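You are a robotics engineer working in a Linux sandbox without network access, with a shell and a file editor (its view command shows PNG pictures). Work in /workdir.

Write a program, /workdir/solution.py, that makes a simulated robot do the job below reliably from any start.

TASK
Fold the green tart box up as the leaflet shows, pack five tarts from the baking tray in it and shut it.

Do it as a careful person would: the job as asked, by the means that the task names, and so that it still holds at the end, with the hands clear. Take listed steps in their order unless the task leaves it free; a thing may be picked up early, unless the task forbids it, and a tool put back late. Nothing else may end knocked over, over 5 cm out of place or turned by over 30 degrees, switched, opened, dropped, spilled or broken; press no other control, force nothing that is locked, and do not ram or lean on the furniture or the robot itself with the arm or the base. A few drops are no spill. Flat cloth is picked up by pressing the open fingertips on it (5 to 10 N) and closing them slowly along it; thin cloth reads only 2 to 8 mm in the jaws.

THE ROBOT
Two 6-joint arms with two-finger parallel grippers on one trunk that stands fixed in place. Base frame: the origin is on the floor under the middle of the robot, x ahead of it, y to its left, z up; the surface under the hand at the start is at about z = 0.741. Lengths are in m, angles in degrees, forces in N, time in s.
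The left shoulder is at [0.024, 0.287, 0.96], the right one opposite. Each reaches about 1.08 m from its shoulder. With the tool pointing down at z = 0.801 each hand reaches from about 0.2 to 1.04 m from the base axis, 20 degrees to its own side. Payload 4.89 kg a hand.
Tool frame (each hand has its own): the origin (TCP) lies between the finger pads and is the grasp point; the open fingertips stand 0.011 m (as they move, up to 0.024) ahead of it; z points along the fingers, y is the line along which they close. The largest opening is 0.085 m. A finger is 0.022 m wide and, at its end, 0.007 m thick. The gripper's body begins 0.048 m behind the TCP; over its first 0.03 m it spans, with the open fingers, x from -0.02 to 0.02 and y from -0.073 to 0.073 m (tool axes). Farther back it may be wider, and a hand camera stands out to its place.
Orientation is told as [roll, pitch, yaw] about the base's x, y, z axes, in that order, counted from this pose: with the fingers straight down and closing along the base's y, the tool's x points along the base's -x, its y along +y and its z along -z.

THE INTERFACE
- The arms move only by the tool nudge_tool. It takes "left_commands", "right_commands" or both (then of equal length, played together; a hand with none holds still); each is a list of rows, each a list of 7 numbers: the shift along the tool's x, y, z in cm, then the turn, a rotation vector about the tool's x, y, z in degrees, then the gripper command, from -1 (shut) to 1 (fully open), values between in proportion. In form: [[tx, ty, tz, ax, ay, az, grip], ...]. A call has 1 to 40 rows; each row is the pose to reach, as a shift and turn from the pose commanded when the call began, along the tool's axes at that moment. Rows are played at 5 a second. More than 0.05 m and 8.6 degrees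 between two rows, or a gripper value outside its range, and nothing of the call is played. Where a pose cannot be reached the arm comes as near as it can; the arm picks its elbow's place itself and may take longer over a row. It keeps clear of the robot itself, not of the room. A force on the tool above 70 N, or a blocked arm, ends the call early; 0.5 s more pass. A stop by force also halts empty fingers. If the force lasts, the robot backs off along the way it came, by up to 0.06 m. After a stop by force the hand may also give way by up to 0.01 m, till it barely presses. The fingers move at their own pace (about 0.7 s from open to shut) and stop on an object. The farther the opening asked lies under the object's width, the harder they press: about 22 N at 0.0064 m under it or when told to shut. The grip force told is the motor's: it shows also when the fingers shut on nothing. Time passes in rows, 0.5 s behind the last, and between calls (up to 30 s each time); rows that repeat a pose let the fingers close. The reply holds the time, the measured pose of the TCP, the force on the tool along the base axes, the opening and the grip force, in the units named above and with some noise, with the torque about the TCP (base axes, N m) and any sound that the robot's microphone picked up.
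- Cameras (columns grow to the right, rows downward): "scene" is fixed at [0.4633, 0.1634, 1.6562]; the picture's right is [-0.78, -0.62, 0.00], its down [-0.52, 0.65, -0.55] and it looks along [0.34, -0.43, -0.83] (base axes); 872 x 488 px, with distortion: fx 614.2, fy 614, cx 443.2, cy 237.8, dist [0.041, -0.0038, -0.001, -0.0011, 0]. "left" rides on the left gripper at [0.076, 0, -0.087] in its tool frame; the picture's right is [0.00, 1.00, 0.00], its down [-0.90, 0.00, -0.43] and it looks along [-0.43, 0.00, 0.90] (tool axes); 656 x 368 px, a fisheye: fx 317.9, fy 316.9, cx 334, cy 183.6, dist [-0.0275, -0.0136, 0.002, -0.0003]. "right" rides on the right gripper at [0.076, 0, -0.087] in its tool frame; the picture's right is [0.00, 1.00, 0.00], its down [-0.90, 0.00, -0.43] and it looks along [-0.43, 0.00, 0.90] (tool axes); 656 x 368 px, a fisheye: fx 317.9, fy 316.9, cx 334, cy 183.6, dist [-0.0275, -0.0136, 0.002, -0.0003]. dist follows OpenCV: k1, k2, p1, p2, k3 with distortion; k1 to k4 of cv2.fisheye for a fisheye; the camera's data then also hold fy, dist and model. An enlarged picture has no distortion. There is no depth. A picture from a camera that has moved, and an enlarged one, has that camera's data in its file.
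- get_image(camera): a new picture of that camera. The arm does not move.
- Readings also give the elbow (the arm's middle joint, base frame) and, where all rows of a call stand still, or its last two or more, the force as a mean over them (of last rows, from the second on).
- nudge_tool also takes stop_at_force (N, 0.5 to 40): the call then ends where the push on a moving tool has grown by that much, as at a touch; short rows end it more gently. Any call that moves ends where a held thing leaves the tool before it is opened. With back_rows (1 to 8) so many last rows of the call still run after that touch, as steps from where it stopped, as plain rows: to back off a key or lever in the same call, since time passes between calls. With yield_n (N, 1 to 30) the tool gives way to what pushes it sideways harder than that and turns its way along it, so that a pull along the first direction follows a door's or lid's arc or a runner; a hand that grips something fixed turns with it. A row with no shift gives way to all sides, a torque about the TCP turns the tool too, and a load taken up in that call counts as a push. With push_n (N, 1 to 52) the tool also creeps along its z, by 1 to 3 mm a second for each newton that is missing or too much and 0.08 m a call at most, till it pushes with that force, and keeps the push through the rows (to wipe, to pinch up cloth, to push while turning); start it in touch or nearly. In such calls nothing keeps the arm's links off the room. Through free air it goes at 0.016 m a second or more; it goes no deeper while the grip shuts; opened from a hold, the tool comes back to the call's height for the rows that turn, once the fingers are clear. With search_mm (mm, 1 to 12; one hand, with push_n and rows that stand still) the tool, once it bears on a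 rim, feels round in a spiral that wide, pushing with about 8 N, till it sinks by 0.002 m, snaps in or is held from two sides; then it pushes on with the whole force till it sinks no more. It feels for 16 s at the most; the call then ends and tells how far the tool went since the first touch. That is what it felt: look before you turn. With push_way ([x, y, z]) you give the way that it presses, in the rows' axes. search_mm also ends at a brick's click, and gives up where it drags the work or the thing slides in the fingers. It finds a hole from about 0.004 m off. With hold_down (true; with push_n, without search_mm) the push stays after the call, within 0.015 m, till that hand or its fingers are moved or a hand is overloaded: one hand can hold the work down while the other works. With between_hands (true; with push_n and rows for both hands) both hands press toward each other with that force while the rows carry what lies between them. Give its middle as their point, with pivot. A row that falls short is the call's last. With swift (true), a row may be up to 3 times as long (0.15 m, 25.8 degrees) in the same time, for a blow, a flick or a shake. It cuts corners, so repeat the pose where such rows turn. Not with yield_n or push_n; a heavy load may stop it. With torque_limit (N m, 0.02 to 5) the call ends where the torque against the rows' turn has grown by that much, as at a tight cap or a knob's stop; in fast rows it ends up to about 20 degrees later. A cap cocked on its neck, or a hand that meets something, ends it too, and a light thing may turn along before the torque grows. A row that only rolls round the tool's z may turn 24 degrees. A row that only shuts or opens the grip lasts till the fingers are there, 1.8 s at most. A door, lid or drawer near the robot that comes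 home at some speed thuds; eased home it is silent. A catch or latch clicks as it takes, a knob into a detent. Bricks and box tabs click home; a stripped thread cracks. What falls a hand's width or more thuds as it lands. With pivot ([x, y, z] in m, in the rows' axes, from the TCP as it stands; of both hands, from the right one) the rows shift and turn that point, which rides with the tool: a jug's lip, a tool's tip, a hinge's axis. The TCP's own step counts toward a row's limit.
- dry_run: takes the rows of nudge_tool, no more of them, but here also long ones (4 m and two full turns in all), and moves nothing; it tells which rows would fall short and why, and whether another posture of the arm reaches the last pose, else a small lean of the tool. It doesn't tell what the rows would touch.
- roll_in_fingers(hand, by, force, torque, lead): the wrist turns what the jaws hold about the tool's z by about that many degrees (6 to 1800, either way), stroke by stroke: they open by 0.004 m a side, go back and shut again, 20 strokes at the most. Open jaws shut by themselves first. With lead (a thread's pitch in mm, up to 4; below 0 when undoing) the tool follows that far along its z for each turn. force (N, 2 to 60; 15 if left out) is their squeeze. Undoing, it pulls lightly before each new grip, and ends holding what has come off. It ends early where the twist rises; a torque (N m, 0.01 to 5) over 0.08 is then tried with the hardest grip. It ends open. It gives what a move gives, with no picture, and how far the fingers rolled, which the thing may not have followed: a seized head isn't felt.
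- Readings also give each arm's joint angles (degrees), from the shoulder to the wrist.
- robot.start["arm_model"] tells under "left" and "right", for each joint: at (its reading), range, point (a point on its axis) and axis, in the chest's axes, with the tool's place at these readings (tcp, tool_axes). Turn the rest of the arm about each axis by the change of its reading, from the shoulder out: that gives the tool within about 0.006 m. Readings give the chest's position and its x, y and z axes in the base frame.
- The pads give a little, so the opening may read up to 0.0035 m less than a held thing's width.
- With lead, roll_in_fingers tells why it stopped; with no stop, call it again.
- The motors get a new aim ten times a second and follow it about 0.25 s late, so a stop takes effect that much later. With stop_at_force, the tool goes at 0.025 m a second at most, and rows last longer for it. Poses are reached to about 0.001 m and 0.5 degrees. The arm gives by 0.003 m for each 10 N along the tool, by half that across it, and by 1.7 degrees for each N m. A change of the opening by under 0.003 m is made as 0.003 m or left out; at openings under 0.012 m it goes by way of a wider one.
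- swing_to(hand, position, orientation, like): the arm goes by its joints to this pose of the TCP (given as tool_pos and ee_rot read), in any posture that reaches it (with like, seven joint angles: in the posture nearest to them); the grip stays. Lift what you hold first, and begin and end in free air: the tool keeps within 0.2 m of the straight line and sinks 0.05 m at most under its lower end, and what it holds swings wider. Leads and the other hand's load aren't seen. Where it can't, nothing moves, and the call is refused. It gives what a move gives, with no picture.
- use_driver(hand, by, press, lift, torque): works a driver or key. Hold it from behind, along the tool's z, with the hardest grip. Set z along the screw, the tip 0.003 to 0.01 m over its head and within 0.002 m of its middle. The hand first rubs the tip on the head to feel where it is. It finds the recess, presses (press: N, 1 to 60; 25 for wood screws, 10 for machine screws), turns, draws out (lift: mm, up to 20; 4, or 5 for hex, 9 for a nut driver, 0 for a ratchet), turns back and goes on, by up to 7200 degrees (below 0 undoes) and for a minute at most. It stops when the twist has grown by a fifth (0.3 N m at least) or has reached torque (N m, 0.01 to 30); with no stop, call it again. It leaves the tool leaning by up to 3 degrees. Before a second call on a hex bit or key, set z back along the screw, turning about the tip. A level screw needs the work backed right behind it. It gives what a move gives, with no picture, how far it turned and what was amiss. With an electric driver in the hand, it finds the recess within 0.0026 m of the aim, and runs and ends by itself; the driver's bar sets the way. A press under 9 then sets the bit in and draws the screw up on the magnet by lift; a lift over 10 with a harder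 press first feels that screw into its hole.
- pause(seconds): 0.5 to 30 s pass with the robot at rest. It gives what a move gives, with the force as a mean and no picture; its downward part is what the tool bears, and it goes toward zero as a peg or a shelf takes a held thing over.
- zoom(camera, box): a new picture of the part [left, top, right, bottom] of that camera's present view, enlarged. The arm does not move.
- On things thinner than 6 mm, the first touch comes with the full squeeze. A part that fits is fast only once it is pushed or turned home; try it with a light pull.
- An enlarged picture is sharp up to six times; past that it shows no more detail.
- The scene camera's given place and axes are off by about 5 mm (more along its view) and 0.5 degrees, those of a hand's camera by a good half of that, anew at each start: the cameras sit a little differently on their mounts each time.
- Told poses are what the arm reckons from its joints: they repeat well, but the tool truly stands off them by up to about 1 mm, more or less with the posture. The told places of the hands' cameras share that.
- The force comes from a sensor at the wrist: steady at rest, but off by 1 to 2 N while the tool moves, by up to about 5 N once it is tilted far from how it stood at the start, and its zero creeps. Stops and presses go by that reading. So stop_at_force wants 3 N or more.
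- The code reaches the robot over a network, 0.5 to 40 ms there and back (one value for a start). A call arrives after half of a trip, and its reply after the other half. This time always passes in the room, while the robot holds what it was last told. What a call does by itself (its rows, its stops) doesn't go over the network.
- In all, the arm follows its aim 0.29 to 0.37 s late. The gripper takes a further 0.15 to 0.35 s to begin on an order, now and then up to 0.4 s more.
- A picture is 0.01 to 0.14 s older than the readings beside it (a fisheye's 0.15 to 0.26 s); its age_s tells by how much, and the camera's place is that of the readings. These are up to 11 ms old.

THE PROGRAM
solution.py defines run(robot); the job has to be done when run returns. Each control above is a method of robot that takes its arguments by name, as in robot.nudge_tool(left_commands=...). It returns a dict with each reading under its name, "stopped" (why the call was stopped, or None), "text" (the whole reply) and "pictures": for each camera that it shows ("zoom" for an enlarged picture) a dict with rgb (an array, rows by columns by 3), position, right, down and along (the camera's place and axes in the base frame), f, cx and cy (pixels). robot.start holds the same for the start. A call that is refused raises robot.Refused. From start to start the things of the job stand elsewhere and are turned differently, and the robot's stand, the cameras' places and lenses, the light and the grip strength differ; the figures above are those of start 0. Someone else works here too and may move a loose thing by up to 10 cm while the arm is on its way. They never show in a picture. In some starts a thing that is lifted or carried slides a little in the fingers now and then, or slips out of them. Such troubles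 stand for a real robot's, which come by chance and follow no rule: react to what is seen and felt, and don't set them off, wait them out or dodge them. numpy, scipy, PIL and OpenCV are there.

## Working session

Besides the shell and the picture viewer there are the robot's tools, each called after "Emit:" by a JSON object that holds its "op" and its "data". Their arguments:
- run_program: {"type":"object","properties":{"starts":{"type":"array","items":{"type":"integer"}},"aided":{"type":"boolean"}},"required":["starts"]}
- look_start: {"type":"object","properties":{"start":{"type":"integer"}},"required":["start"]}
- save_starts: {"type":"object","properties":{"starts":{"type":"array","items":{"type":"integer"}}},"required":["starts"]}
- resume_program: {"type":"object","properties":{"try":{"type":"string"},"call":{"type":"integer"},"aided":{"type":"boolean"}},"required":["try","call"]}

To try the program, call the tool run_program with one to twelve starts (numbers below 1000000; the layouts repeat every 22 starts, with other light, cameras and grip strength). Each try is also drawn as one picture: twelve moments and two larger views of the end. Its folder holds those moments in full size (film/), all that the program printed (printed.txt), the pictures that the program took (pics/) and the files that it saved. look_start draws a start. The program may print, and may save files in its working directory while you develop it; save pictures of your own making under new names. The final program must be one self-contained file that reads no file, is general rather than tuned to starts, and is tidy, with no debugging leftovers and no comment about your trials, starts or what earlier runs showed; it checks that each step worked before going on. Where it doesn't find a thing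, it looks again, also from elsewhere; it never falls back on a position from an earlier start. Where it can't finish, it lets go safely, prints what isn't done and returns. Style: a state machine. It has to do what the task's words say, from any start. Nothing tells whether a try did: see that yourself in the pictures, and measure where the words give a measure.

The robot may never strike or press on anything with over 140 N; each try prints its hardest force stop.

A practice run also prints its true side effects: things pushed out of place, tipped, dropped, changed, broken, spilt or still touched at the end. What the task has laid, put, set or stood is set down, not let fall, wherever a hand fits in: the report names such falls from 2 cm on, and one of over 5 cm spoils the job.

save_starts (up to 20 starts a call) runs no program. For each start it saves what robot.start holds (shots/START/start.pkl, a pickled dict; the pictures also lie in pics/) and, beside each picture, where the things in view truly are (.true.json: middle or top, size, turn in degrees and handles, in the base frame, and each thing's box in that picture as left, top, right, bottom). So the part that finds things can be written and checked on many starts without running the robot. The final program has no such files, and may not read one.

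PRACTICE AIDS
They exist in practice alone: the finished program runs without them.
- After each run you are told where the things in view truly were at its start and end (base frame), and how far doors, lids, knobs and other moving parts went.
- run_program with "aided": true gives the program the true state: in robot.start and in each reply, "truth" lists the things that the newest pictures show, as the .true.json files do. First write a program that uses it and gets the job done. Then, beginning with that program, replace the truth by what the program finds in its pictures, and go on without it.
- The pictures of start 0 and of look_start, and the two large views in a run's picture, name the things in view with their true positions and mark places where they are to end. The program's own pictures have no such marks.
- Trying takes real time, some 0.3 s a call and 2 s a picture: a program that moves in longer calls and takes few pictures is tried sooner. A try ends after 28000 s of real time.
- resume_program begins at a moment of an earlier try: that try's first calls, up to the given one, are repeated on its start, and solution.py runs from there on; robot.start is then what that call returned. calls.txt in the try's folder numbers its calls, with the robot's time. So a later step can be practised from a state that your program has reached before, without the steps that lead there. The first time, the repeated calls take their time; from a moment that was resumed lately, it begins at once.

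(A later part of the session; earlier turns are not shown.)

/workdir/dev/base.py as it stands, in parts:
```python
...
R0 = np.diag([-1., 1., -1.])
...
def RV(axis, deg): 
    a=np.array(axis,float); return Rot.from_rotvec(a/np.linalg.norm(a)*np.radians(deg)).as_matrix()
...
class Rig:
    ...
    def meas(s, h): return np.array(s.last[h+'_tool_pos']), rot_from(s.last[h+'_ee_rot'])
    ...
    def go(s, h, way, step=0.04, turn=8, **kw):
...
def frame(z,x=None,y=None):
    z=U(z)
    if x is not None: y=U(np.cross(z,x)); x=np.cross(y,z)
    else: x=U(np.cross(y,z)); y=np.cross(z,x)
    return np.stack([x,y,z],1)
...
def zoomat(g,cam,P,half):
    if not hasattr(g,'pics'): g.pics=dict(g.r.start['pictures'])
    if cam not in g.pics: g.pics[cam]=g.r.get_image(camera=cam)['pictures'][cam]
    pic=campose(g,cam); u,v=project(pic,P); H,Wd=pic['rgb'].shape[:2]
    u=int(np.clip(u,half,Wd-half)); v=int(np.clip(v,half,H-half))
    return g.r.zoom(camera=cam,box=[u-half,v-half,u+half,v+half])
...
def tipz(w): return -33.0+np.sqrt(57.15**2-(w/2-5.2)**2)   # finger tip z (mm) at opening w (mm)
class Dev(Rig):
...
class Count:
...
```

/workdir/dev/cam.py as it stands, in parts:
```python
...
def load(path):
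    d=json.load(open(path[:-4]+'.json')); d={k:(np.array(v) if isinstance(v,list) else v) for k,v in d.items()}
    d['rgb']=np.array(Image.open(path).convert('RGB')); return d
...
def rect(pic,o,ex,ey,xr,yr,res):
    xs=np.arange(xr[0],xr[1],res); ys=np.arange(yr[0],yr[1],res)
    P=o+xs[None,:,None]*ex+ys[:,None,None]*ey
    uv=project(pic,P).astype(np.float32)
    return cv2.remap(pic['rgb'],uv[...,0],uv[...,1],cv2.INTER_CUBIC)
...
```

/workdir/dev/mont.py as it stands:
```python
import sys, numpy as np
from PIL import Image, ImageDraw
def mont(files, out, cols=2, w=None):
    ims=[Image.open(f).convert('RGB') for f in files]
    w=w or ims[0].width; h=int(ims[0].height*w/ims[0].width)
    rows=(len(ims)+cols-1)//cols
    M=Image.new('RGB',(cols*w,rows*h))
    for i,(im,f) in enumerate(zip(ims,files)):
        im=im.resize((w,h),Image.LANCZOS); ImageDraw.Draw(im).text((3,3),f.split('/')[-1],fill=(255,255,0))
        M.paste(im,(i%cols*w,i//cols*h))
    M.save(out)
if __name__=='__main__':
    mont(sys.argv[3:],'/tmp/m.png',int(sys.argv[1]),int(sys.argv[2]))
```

```bash
cd /workdir; cp dev/e.py dev/e_close.py; python3 dev/mont.py 2 656 runs/050_start8/pics/*.png runs/050_start8/film/04*
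```

```text
(no output)
```

View /tmp/m.png

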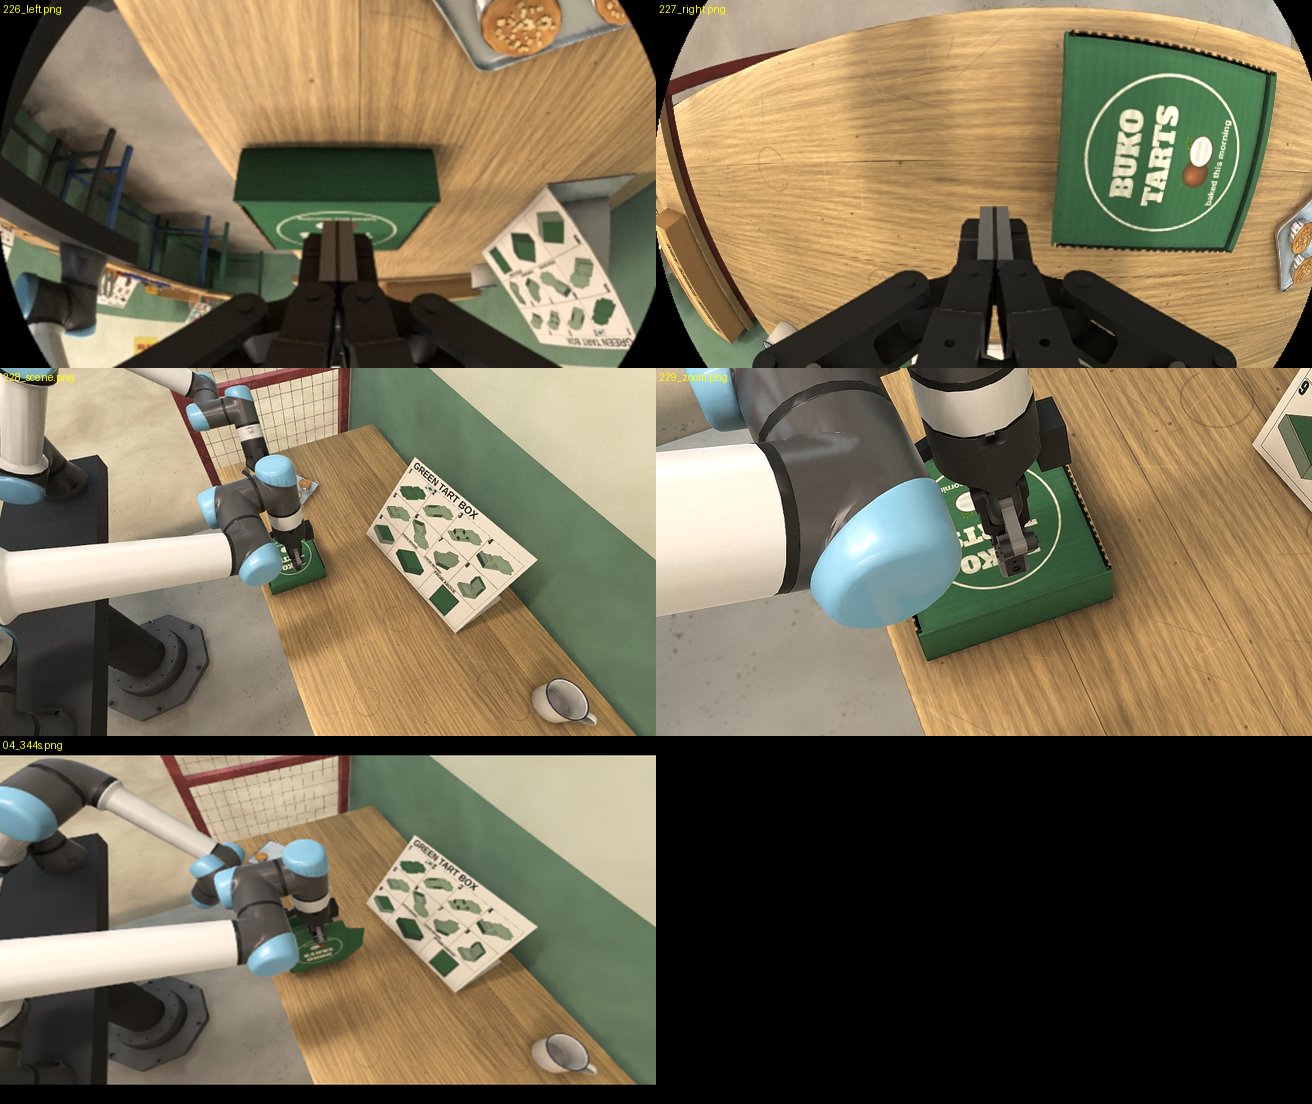

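```bash
cd /workdir; cat > dev/e.py <<'EOF'
def run(robot):
    g=Dev(Count(robot,161),0.7418)
    g.go('right',[g.P((0,250,330),VX)])
    c=np.array([0.803,0.127,0.7418])
    def tarts(): return [(t['centre'],t['tilt'],{k:v for k,v in t.items() if k not in('name','centre','size','yaw','tilt','box','foot_top_z')}) for t in g.last['truth'] if t['name']=='tart' and np.linalg.norm(np.array(t['centre'][:2])-g.meas('left')[0][:2])<0.03]
    R=frame([0.5,0,-1],x=[-1,0,0])
    g.go('left',[(c+[-0.05,0.05,0.16],R0,1)]); g.r.get_image(camera='left')
    g.go('left',[(c+[-0.06,-0.02,0.055],R,1)]); zoomat(g,'left',c+[0,0,0.015],70)
    def P(z,w): return (c+[0,0,(z+tipz(w))/1000],R0,w/42.5-1)
    g.go('left',[P(80,64),P(9,64),P(9,64)])
    for w in (55,52,49,46):
        g.go('left',[P(9,w)]*4); print(w,g.last['left_opening'],g.last['left_grasp_force'],g.last['left_mean force'],tarts())
        if w<53:
            g.go('left',[P(20,w)]*5,step=0.004); print('  lifted',g.last['left_opening'],g.last['left_grasp_force'],g.last['left_mean force'],tarts(),g.last['stopped'])
            g.r.get_image(camera='left')
            g.go('left',[P(9,w)]*2,step=0.004)
    g.go('left',[P(9,64)]*3); g.go('left',[P(100,64)])
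EOF
cat dev/base.py dev/e.py > solution.py
```

```text
(no output)
```

Emit:
{"op": "resume_program", "data": {"try": "049_start8", "call": 161, "aided": true}}

```text
start 8: the program ran to its end; ended at 425 s after 22 calls; force stops 0; side effects: none; picture: runs/051_start8/film.png
truly, at the start (base frame, m): green tart box middle [0.799, -0.149, 0.742], turned 170.0 degrees; tart middle [0.803, 0.127, 0.756], turned 40.0 degrees; green tart box inside top [0.799, -0.151, 0.744], turned 170.0 degrees; tart middle [0.811, 0.23, 0.756], turned -170.0 degrees; tart middle [0.755, 0.184, 0.756], turned 140.0 degrees; tart middle [0.859, 0.173, 0.756], turned 90.0 degrees; tart middle [0.707, 0.242, 0.756], turned -120.0 degrees; green tart box right back ear middle [0.669, -0.246, 0.742], turned to 0.0 degrees (shut 90.0, open 0.0); green tart box right side middle [0.688, -0.131, 0.742], turned to 0.0 degrees (shut 90.0, open 0.0); green tart box right lid wing middle [0.66, -0.362, 0.742], turned to 0.0 degrees (shut 90.0, open 0.0); green tart box right front ear middle [0.708, -0.015, 0.742], turned to -0.0 degrees (shut 90.0, open 0.0); baking tray middle [0.783, 0.207, 0.746], turned 40.0 degrees; green tart box back wall middle [0.78, -0.265, 0.742], turned to -0.0 degrees (shut 90.0, open 0.0); green tart box lid middle [0.761, -0.375, 0.742], turned to 0.0 degrees (shut 90.0, open 0.0); green tart box front wall middle [0.819, -0.034, 0.742], turned to -0.0 degrees (shut 90.0, open 0.0)
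truly, at the end (base frame, m): green tart box middle [0.711, -0.132, 0.742], turned -180.0 degrees; tart middle [0.803, 0.128, 0.756], turned 40.0 degrees; green tart box inside top [0.711, -0.134, 0.744], turned -180.0 degrees; tart middle [0.811, 0.23, 0.756], turned -170.0 degrees; tart middle [0.755, 0.184, 0.756], turned 140.0 degrees; tart middle [0.859, 0.173, 0.756], turned 90.0 degrees; tart middle [0.707, 0.242, 0.756], turned -120.0 degrees; baking tray middle [0.783, 0.207, 0.746], turned 40.0 degrees; green tart box lid flap middle [0.712, -0.382, 0.916], turned to 60.2 degrees (shut 90.0, open 0.0); green tart box wall top middle [0.71, -0.044, 0.794], turned to 80.4 degrees (shut 90.0, open 0.0); green tart box front wall middle [0.71, -0.04, 0.768], turned to 89.5 degrees (shut 90.0, open 0.0); green tart box inner wall middle [0.711, -0.047, 0.769], turned to 98.7 degrees (shut 90.0, open 0.0); green tart box right front ear middle [0.653, -0.044, 0.769], turned to 89.9 degrees (shut 90.0, open 0.0); green tart box right lid wing middle [0.63, -0.315, 0.851], turned to 90.9 degrees (shut 90.0, open 0.0); green tart box left lid wing middle [0.792, -0.314, 0.851], turned to 94.3 degrees (shut 90.0, open 0.0); green tart box lid middle [0.712, -0.326, 0.834], turned to 8.1 degrees (shut 90.0, open 0.0)
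truly, parts that move: green tart box right back ear turns from 90 (shut) to 0 (open) degrees: 0 at the start, 0 to 84.1 on the way, 84.1 at the end; green tart box right side turns from 90 (shut) to 0 (open) degrees: 0 at the start, 0 to 88.6 on the way, 88.6 at the end; green tart box right lid wing turns from 90 (shut) to 0 (open) degrees: 0 at the start, 0 to 90.9 on the way, 90.9 at the end; green tart box right front ear turns from 90 (shut) to 0 (open) degrees: -0 at the start, -0 to 89.9 on the way, 89.9 at the end; green tart box back wall turns from 90 (shut) to 0 (open) degrees: -0 at the start, -0 to 36.8 on the way, 36.8 at the end; green tart box lid turns from 90 (shut) to 0 (open) degrees: 0 at the start, 0 to 8.1 on the way, 8.1 at the end; green tart box front wall turns from 90 (shut) to 0 (open) degrees: -0 at the start, -0 to 89.5 on the way, 89.5 at the end; green tart box lid flap turns from 90 (shut) to 0 (open) degrees: 60.2 at the start, 60.2 to 60.2 on the way, 60.2 at the end
55 0.0552 0.1 [0.55, 0.02, -0.08] [([0.803, 0.127, 0.756], 0, {})]
52 0.0519 0.2 [0.58, 0.02, -0.1] [([0.803, 0.127, 0.756], 0, {})]
  lifted 0.0519 0.1 [0.59, -0.22, -0.1] [([0.803, 0.127, 0.756], 0, {})] None
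49 0.0491 0.1 [0.49, 0.18, 0.18] [([0.803, 0.128, 0.756], 0, {})]
  lifted 0.0491 0.1 [0.55, 0.07, -0.07] [([0.803, 0.128, 0.756], 0, {})] None
46 0.0463 1.9 [0.38, 0.03, 1.54] [([0.803, 0.128, 0.756], 0, {})]
  lifted 0.0463 0.9 [0.59, 0.31, -0.52] [([0.803, 0.128, 0.767], 0, {})] None
```

```bash
cd /workdir; python3 dev/mont.py 2 656 $(ls runs/051_start8/pics/*.png | sed -n '1p;2p;3p;$p')
```

```text
(no output)
```

View /tmp/m.png

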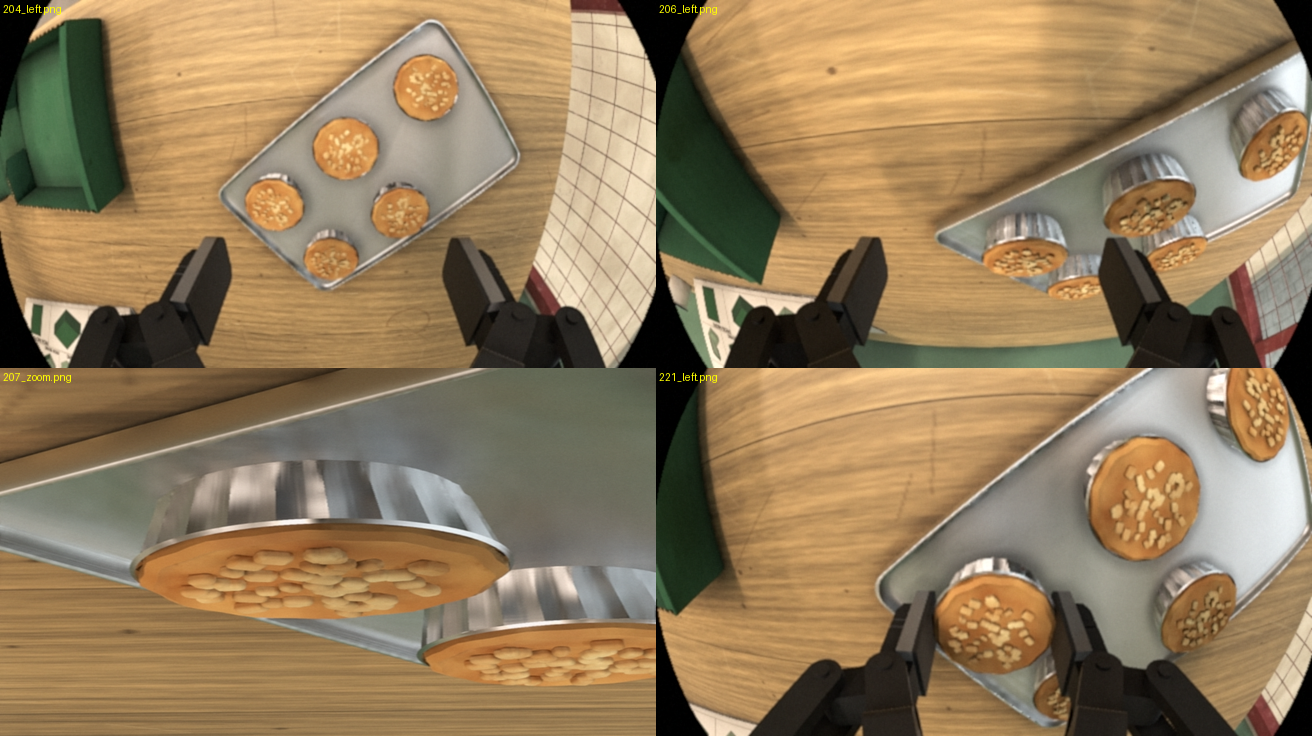

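```bash
cd /workdir; cat > dev/e.py <<'EOF'
def run(robot):
    g=Dev(Count(robot,183),0.7418)
    def tarts(): return [(t['centre'],t['tilt']) for t in g.last['truth'] if t['name']=='tart' and np.linalg.norm(np.array(t['centre'][:2])-g.meas('left')[0][:2])<0.03]
    for c,yaw,ws in (([0.803,0.128,0.7418],0,(47,45,44,43)),([0.755,0.184,0.7418],0,(46,45,44)),([0.811,0.23,0.7418],0,(46,45,44)),([0.707,0.242,0.7418],10,(45,44,42,41,40))):
        c=np.array(c); R=RV([0,0,1],yaw)@R0
        def P(z,w): return (c+[0,0,(z+tipz(w))/1000],R,w/42.5-1)
        g.go('left',[P(80,62),P(10,62),P(10,62)])
        for w in ws:
            g.go('left',[P(10,52)]*2+[P(10,w)]*4); a=(w,g.last['left_opening'],g.last['left_grasp_force'],g.last['left_mean force'][2])
            g.go('left',[P(20,w)]*5,step=0.004); print(*a,'  lifted',g.last['left_opening'],g.last['left_grasp_force'],g.last['left_mean force'][2],tarts(),g.last['stopped'])
            g.go('left',[P(10,w)]*2+[P(10,56)]*2,step=0.004)
        g.go('left',[P(10,62)]*3+[P(80,62)])
EOF
cat dev/base.py dev/e.py > solution.py
```

```text
(no output)
```

Emit:
{"op": "resume_program", "data": {"try": "051_start8", "call": 183, "aided": true}}

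```text
start 8: the program ran to its end; ended at 538 s after 53 calls; force stops 0; side effects: none; picture: runs/052_start8/film.png
truly, at the start (base frame, m): green tart box middle [0.799, -0.149, 0.742], turned 170.0 degrees; tart middle [0.803, 0.127, 0.756], turned 40.0 degrees; green tart box inside top [0.799, -0.151, 0.744], turned 170.0 degrees; tart middle [0.811, 0.23, 0.756], turned -170.0 degrees; tart middle [0.755, 0.184, 0.756], turned 140.0 degrees; tart middle [0.859, 0.173, 0.756], turned 90.0 degrees; tart middle [0.707, 0.242, 0.756], turned -120.0 degrees; green tart box right back ear middle [0.669, -0.246, 0.742], turned to 0.0 degrees (shut 90.0, open 0.0); green tart box right side middle [0.688, -0.131, 0.742], turned to 0.0 degrees (shut 90.0, open 0.0); green tart box right lid wing middle [0.66, -0.362, 0.742], turned to 0.0 degrees (shut 90.0, open 0.0); green tart box right front ear middle [0.708, -0.015, 0.742], turned to -0.0 degrees (shut 90.0, open 0.0); baking tray middle [0.783, 0.207, 0.746], turned 40.0 degrees; green tart box back wall middle [0.78, -0.265, 0.742], turned to -0.0 degrees (shut 90.0, open 0.0); green tart box lid middle [0.761, -0.375, 0.742], turned to 0.0 degrees (shut 90.0, open 0.0); green tart box front wall middle [0.819, -0.034, 0.742], turned to -0.0 degrees (shut 90.0, open 0.0)
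truly, at the end (base frame, m): green tart box middle [0.711, -0.132, 0.742], turned -180.0 degrees; tart middle [0.805, 0.129, 0.756], turned 36.0 degrees; green tart box inside top [0.711, -0.134, 0.744], turned -180.0 degrees; tart middle [0.811, 0.23, 0.756], turned -171.0 degrees; tart middle [0.755, 0.184, 0.756], turned 140.0 degrees; tart middle [0.859, 0.173, 0.756], turned 90.0 degrees; tart middle [0.708, 0.242, 0.756], turned -121.0 degrees; baking tray middle [0.783, 0.207, 0.746], turned 40.0 degrees; green tart box lid flap middle [0.712, -0.382, 0.916], turned to 60.2 degrees (shut 90.0, open 0.0); green tart box right lid wing middle [0.63, -0.315, 0.851], turned to 90.9 degrees (shut 90.0, open 0.0); green tart box left lid wing middle [0.792, -0.314, 0.851], turned to 94.3 degrees (shut 90.0, open 0.0); green tart box lid middle [0.712, -0.326, 0.834], turned to 8.1 degrees (shut 90.0, open 0.0); green tart box wall top middle [0.71, -0.044, 0.794], turned to 80.4 degrees (shut 90.0, open 0.0); green tart box front wall middle [0.71, -0.04, 0.768], turned to 89.5 degrees (shut 90.0, open 0.0); green tart box inner wall middle [0.711, -0.047, 0.769], turned to 98.7 degrees (shut 90.0, open 0.0); green tart box right front ear middle [0.653, -0.044, 0.769], turned to 89.9 degrees (shut 90.0, open 0.0)
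truly, parts that move: green tart box right back ear turns from 90 (shut) to 0 (open) degrees: 0 at the start, 0 to 84.1 on the way, 84.1 at the end; green tart box right side turns from 90 (shut) to 0 (open) degrees: 0 at the start, 0 to 88.6 on the way, 88.6 at the end; green tart box right lid wing turns from 90 (shut) to 0 (open) degrees: 0 at the start, 0 to 90.9 on the way, 90.9 at the end; green tart box right front ear turns from 90 (shut) to 0 (open) degrees: -0 at the start, -0 to 89.9 on the way, 89.9 at the end; green tart box back wall turns from 90 (shut) to 0 (open) degrees: -0 at the start, -0 to 36.8 on the way, 36.8 at the end; green tart box lid turns from 90 (shut) to 0 (open) degrees: 0 at the start, 0 to 8.1 on the way, 8.1 at the end; green tart box front wall turns from 90 (shut) to 0 (open) degrees: -0 at the start, -0 to 89.5 on the way, 89.5 at the end; green tart box lid flap turns from 90 (shut) to 0 (open) degrees: 60.2 at the start, 60.2 to 60.2 on the way, 60.2 at the end
47 0.0472 0.8 -0.16   lifted 0.0472 0.9 -0.48 [([0.803, 0.129, 0.767], 0)] None
45 0.0461 1.8 -0.12   lifted 0.0461 2.2 -0.75 [([0.803, 0.129, 0.767], 0)] None
44 0.0456 1.6 0.07   lifted 0.0444 1.8 0.22 [([0.805, 0.129, 0.756], 0)] None
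43 0.044 2.4 -0.04   lifted 0.044 2.6 -0.81 [([0.805, 0.129, 0.766], 0)] None
46 0.0468 1.5 -0.34   lifted 0.0468 1.1 -0.68 [([0.755, 0.184, 0.767], 0)] None
45 0.0452 2.5 -0.3   lifted 0.0452 2.7 -0.73 [([0.755, 0.184, 0.767], 0)] None
44 0.0448 1.6 0.13   lifted 0.0452 1.6 -0.71 [([0.755, 0.184, 0.765], 0)] None
46 0.0468 1.0 -0.12   lifted 0.0468 1.3 -0.68 [([0.811, 0.23, 0.767], 0)] None
45 0.0452 2.8 -0.04   lifted 0.0452 2.1 -0.49 [([0.811, 0.23, 0.766], 0)] None
44 0.0452 2.4 -0.11   lifted 0.0452 2.5 -0.63 [([0.811, 0.23, 0.767], 0)] None
45 0.0452 2.8 -0.26   lifted 0.0452 3.1 -0.63 [([0.707, 0.242, 0.766], 0)] None
44 0.0452 2.5 0.7   lifted 0.0452 2.3 -0.53 [([0.707, 0.242, 0.765], 0)] None
42 0.0435 4.2 0.05   lifted 0.0435 4.4 -0.41 [([0.707, 0.242, 0.766], 0)] None
41 0.0433 4.9 0.1   lifted 0.0433 5.0 -0.72 [([0.707, 0.242, 0.767], 0)] None
40 0.0428 5.8 -0.07   lifted 0.0428 5.5 -0.59 [([0.708, 0.242, 0.767], 0)] None
```

```bash
cd /workdir
cat > dev/top.py <<'EOF'
import sys,json,glob; sys.path.insert(0,'dev')
from cam import *
ims=[]
for s in range(20):
    z=[t for t in json.load(open(f'shots/{s}/pics/000_scene.true.json'))['things'] if t['name']=='tart'][0]['foot_top_z'][0]-0.004
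    pic=load(f'shots/{s}/pics/000_scene.png')
    im=rect(pic,np.array([0,0,z]),np.array([0,-1.,0]),np.array([-1.,0,0]),(-0.5,0.8),(-1.15,-0.5),0.0028)
    for x in (0.6,0.8,1.0): cv2.line(im,(0,int((1.15-x)/0.0028)),(im.shape[1],int((1.15-x)/0.0028)),(255,0,255),1)
    for y in (0.2,0,-0.2,-0.4): cv2.line(im,(int((0.5-y)/0.0028),0),(int((0.5-y)/0.0028),im.shape[0]),(255,0,255) if y else (0,255,255),1)
    cv2.putText(im,str(s),(5,20),0,0.7,(255,255,0),2)
    ims.append(im)
M=np.vstack([np.hstack(ims[i:i+4]) for i in range(0,20,4)]); Image.fromarray(M).save('/tmp/m.png'); print(M.shape)
EOF
python3 dev/top.py
```

```text
(1165, 1860, 3)
```

View /tmp/m.png

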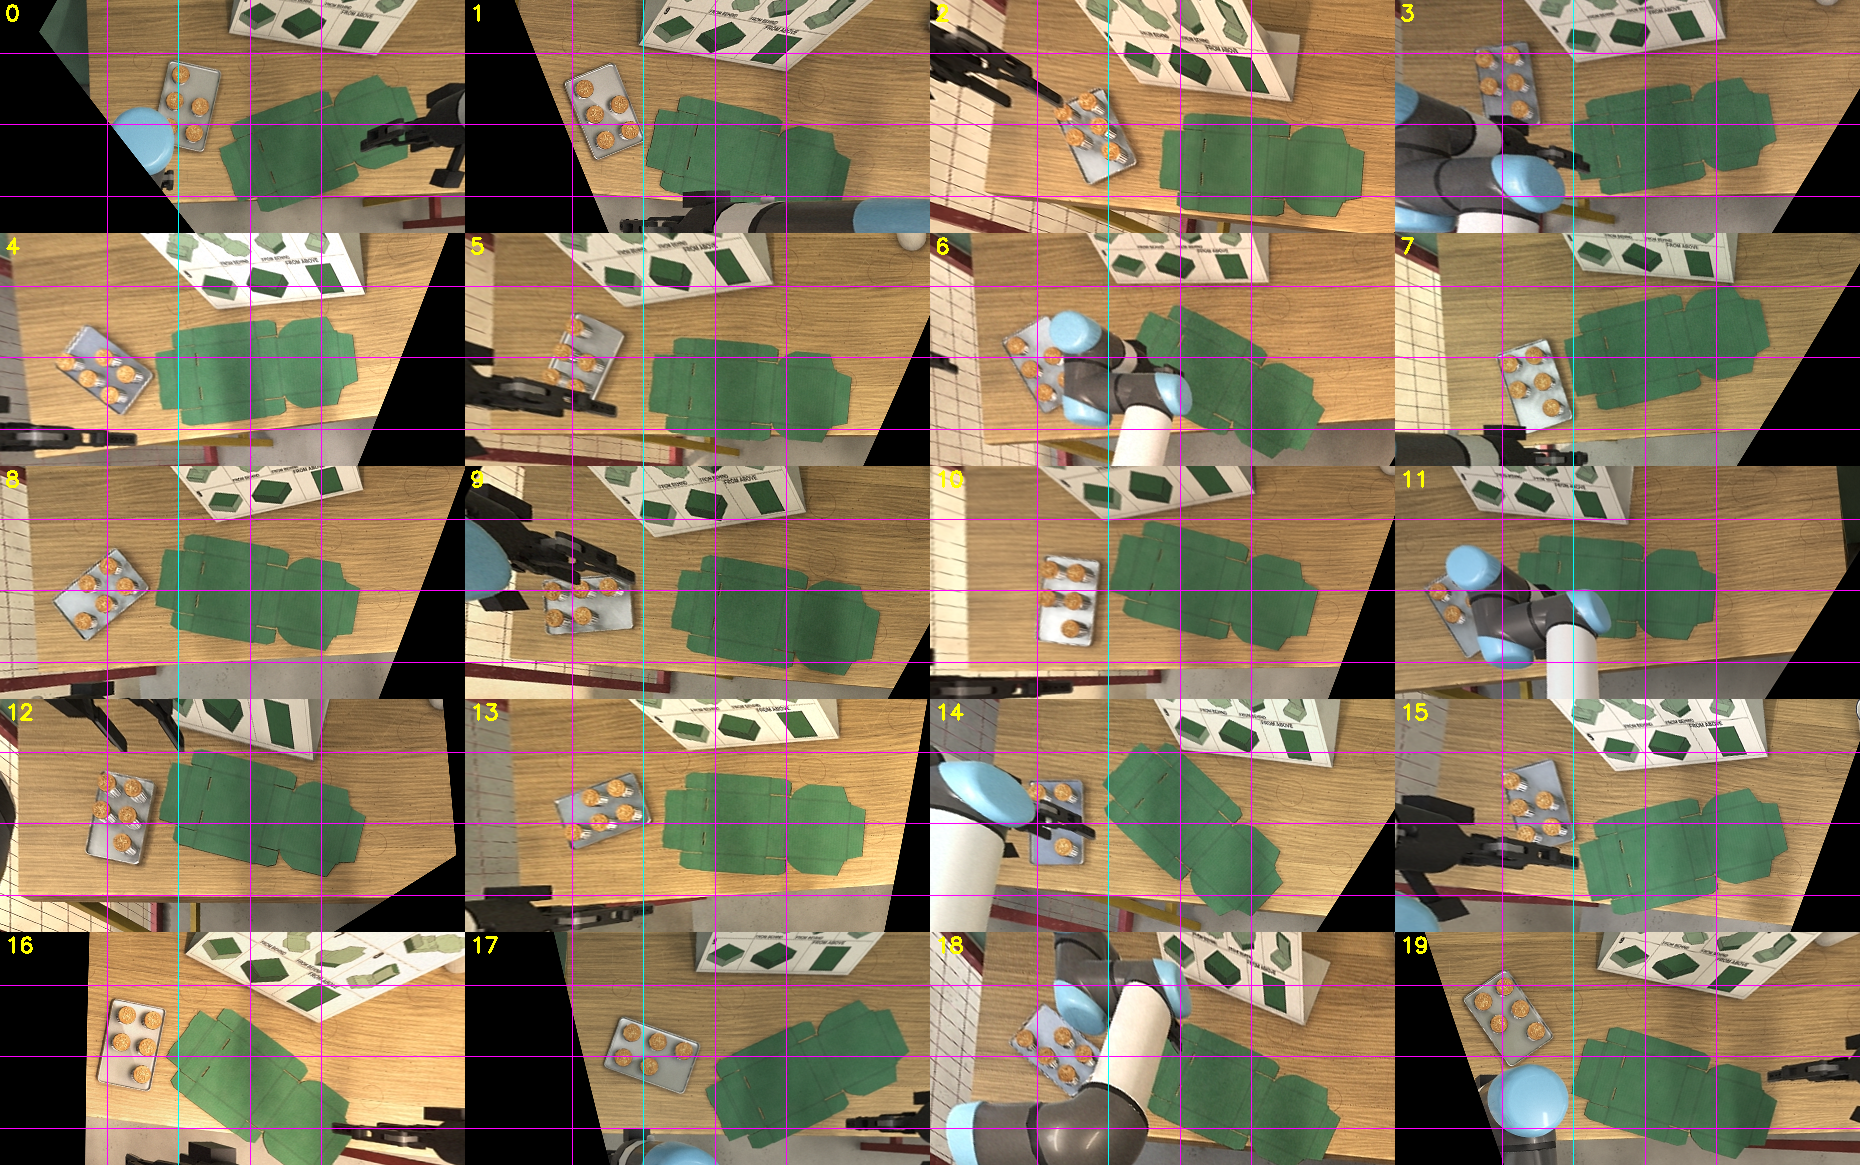

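```bash
cd /workdir
python3 - <<'EOF'
import pickle,numpy as np
for s in range(20):
    d=pickle.load(open(f'shots/{s}/start.pkl','rb'))
    print(s,d['left_tool_pos'],d['left_ee_rot'],d['left_joint angles'][-1],d['right_tool_pos'],d['right_ee_rot'],d['right_joint angles'][-1],d['chest position'],round(d['pictures']['right']['f']),d['left_opening'])
print(d.keys()); print(d['arm_model']['left'])
EOF
```

```text
0 [0.5801, 0.1402, 1.0147] [0.0, -0.1, -0.1] 15.1 [0.6456, -0.3276, 1.074] [0.0, 0.0, -0.1] -4.1 [0.0001, -0.0001, 0.9599] 318 0.085
1 [0.534, 0.1702, 1.0244] [0.0, 0.0, 0.0] 13.3 [0.6718, -0.3726, 1.0503] [0.0, 0.0, 0.0] -8.1 [0.0002, 0.0, 0.96] 318 0.0853
2 [0.547, 0.1209, 1.0711] [0.1, -0.1, 0.0] 18.1 [0.5781, -0.308, 1.0427] [0.1, 0.0, 0.0] -2.5 [-0.0, 0.0, 0.96] 318 0.0852
3 [0.5579, 0.3166, 1.0349] [0.0, 0.0, 0.0] -3.5 [0.5751, -0.2574, 1.0757] [0.0, 0.1, 0.0] 3.1 [-0.0001, -0.0, 0.96] 318 0.0851
4 [0.6721, 0.4437, 1.0034] [0.0, 0.0, -0.2] -15.0 [0.564, -0.2178, 1.0292] [0.0, 0.0, 0.0] 7.6 [0.0001, 0.0, 0.96] 318 0.0852
5 [0.6121, 0.3397, 1.0221] [0.0, 0.0, 0.0] -5.6 [0.5713, -0.2426, 1.0102] [0.0, 0.0, 0.0] 4.8 [-0.0002, 0.0002, 0.96] 318 0.0851
6 [0.6787, 0.2638, 0.9724] [0.0, 0.0, 0.0] 2.1 [0.6372, -0.2899, 0.9967] [0.0, 0.1, 0.0] -0.4 [-0.0002, -0.0001, 0.9601] 318 0.0851
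7 [0.5667, 0.2744, 0.9982] [0.0, 0.0, 0.0] 1.3 [0.53, -0.1841, 1.057] [0.0, 0.0, 0.1] 11.8 [0.0001, -0.0001, 0.9599] 318 0.0851
8 [0.553, 0.389, 1.011] [0.0, 0.0, 0.0] -12.1 [0.5327, -0.1748, 1.044] [0.2, -0.1, 0.0] 12.8 [-0.0, 0.0001, 0.9602] 318 0.0853
9 [0.5358, 0.1642, 1.0365] [0.0, -0.1, -0.2] 13.7 [0.6892, -0.2825, 1.0554] [0.0, 0.0, -0.1] 0.4 [-0.0, 0.0, 0.9599] 318 0.0852
10 [0.5965, 0.2543, 0.9862] [0.0, 0.0, -0.1] 3.3 [0.5471, -0.2684, 1.0201] [0.0, 0.0, 0.0] 2.1 [-0.0001, 0.0001, 0.9599] 318 0.0853
11 [0.6038, 0.4834, 1.0471] [0.1, 0.0, 0.0] -20.8 [0.5863, -0.1537, 1.0072] [-0.1, 0.0, 0.1] 13.6 [0.0, -0.0001, 0.9598] 318 0.0852
12 [0.5425, 0.3449, 1.0484] [0.0, 0.0, -0.1] -7.1 [0.6284, -0.2107, 1.0492] [0.0, 0.0, 0.1] 7.4 [0.0, -0.0001, 0.96] 318 0.0852
13 [0.6359, 0.2605, 0.9835] [0.0, 0.0, 0.0] 2.5 [0.6096, -0.2799, 0.9926] [0.0, 0.0, 0.0] 0.6 [0.0001, -0.0001, 0.9602] 318 0.0853
14 [0.5485, 0.2449, 1.0828] [0.0, 0.0, -0.1] 4.7 [0.6307, -0.1917, 1.0227] [0.0, 0.0, 0.0] 9.3 [-0.0001, -0.0001, 0.9598] 318 0.0852
15 [0.5329, 0.1744, 1.0606] [0.0, -0.1, 0.0] 12.9 [0.6327, -0.3008, 1.0522] [0.0, 0.0, 0.0] -1.5 [-0.0001, -0.0001, 0.96] 318 0.0851
16 [0.6002, 0.2638, 1.055] [0.0, 0.0, 0.0] 2.3 [0.638, -0.1956, 0.9748] [0.0, 0.0, 0.0] 8.7 [0.0001, -0.0002, 0.9599] 318 0.0852
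17 [0.5434, 0.1376, 1.0565] [-0.1, 0.0, -0.1] 16.4 [0.6007, -0.3748, 1.0049] [0.0, 0.0, 0.0] -9.5 [-0.0, 0.0001, 0.96] 318 0.0853
18 [0.7093, 0.3246, 0.9787] [0.0, 0.0, 0.0] -3.4 [0.6046, -0.2786, 1.0] [0.0, 0.0, 0.0] 0.8 [0.0, 0.0, 0.9601] 318 0.0853
19 [0.6315, 0.3365, 1.054] [0.0, 0.0, 0.0] -5.2 [0.7015, -0.2945, 1.0338] [-0.1, 0.0, -0.1] -0.7 [-0.0001, -0.0, 0.96] 318 0.0853
dict_keys(['stopped', 'text', 'clock', 'left_tool_pos', 'left_ee_rot', 'left_ft_force', 'left_wrist_torque', 'left_opening', 'left_grasp_force', 'left_joint angles', 'left_elbow', 'right_tool_pos', 'right_ee_rot', 'right_ft_force', 'right_wrist_torque', 'right_opening', 'right_grasp_force', 'right_joint angles', 'right_elbow', 'chest position', 'chest axes', 'pictures', 'arm_model'])
{'at': [-5.14, 10.65, 0.0, 91.37, 102.01, 89.98, -5.16], 'range': [[-170.0, 170.0], [-95.0, 112.0], [0.0, 0.0], [2.0, 164.0], [-66.0, 273.0], [-170.0, 170.0], [-175.0, 175.0]], 'point': [[0.06, 0.42, 0.0], [0.0724, 0.2826, 0.0], [0.0724, 0.2826, 0.0], [0.1388, 0.4201, 0.4177], [0.5207, 0.4544, 0.3361], [0.5321, 0.3279, 0.3361], [0.6317, 0.3368, 0.2361]], 'axis': [[0.0, 0.0, -1.0], [-0.0895, 0.996, 0.0], [0.0, 0.0, 0.0], [-0.0895, 0.996, 0.0], [0.0895, -0.996, 0.0], [0.996, 0.0895, 0.0], [0.0, 0.0003, 1.0]], 'slides': [False, False, False, False, False, False, False], 'tcp': [0.6317, 0.3368, 0.0941], 'tool_axes': [[-1.0, 0.0004, 0.0], [0.0004, 1.0, -0.0003], [0.0, -0.0003, -1.0]]}
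```

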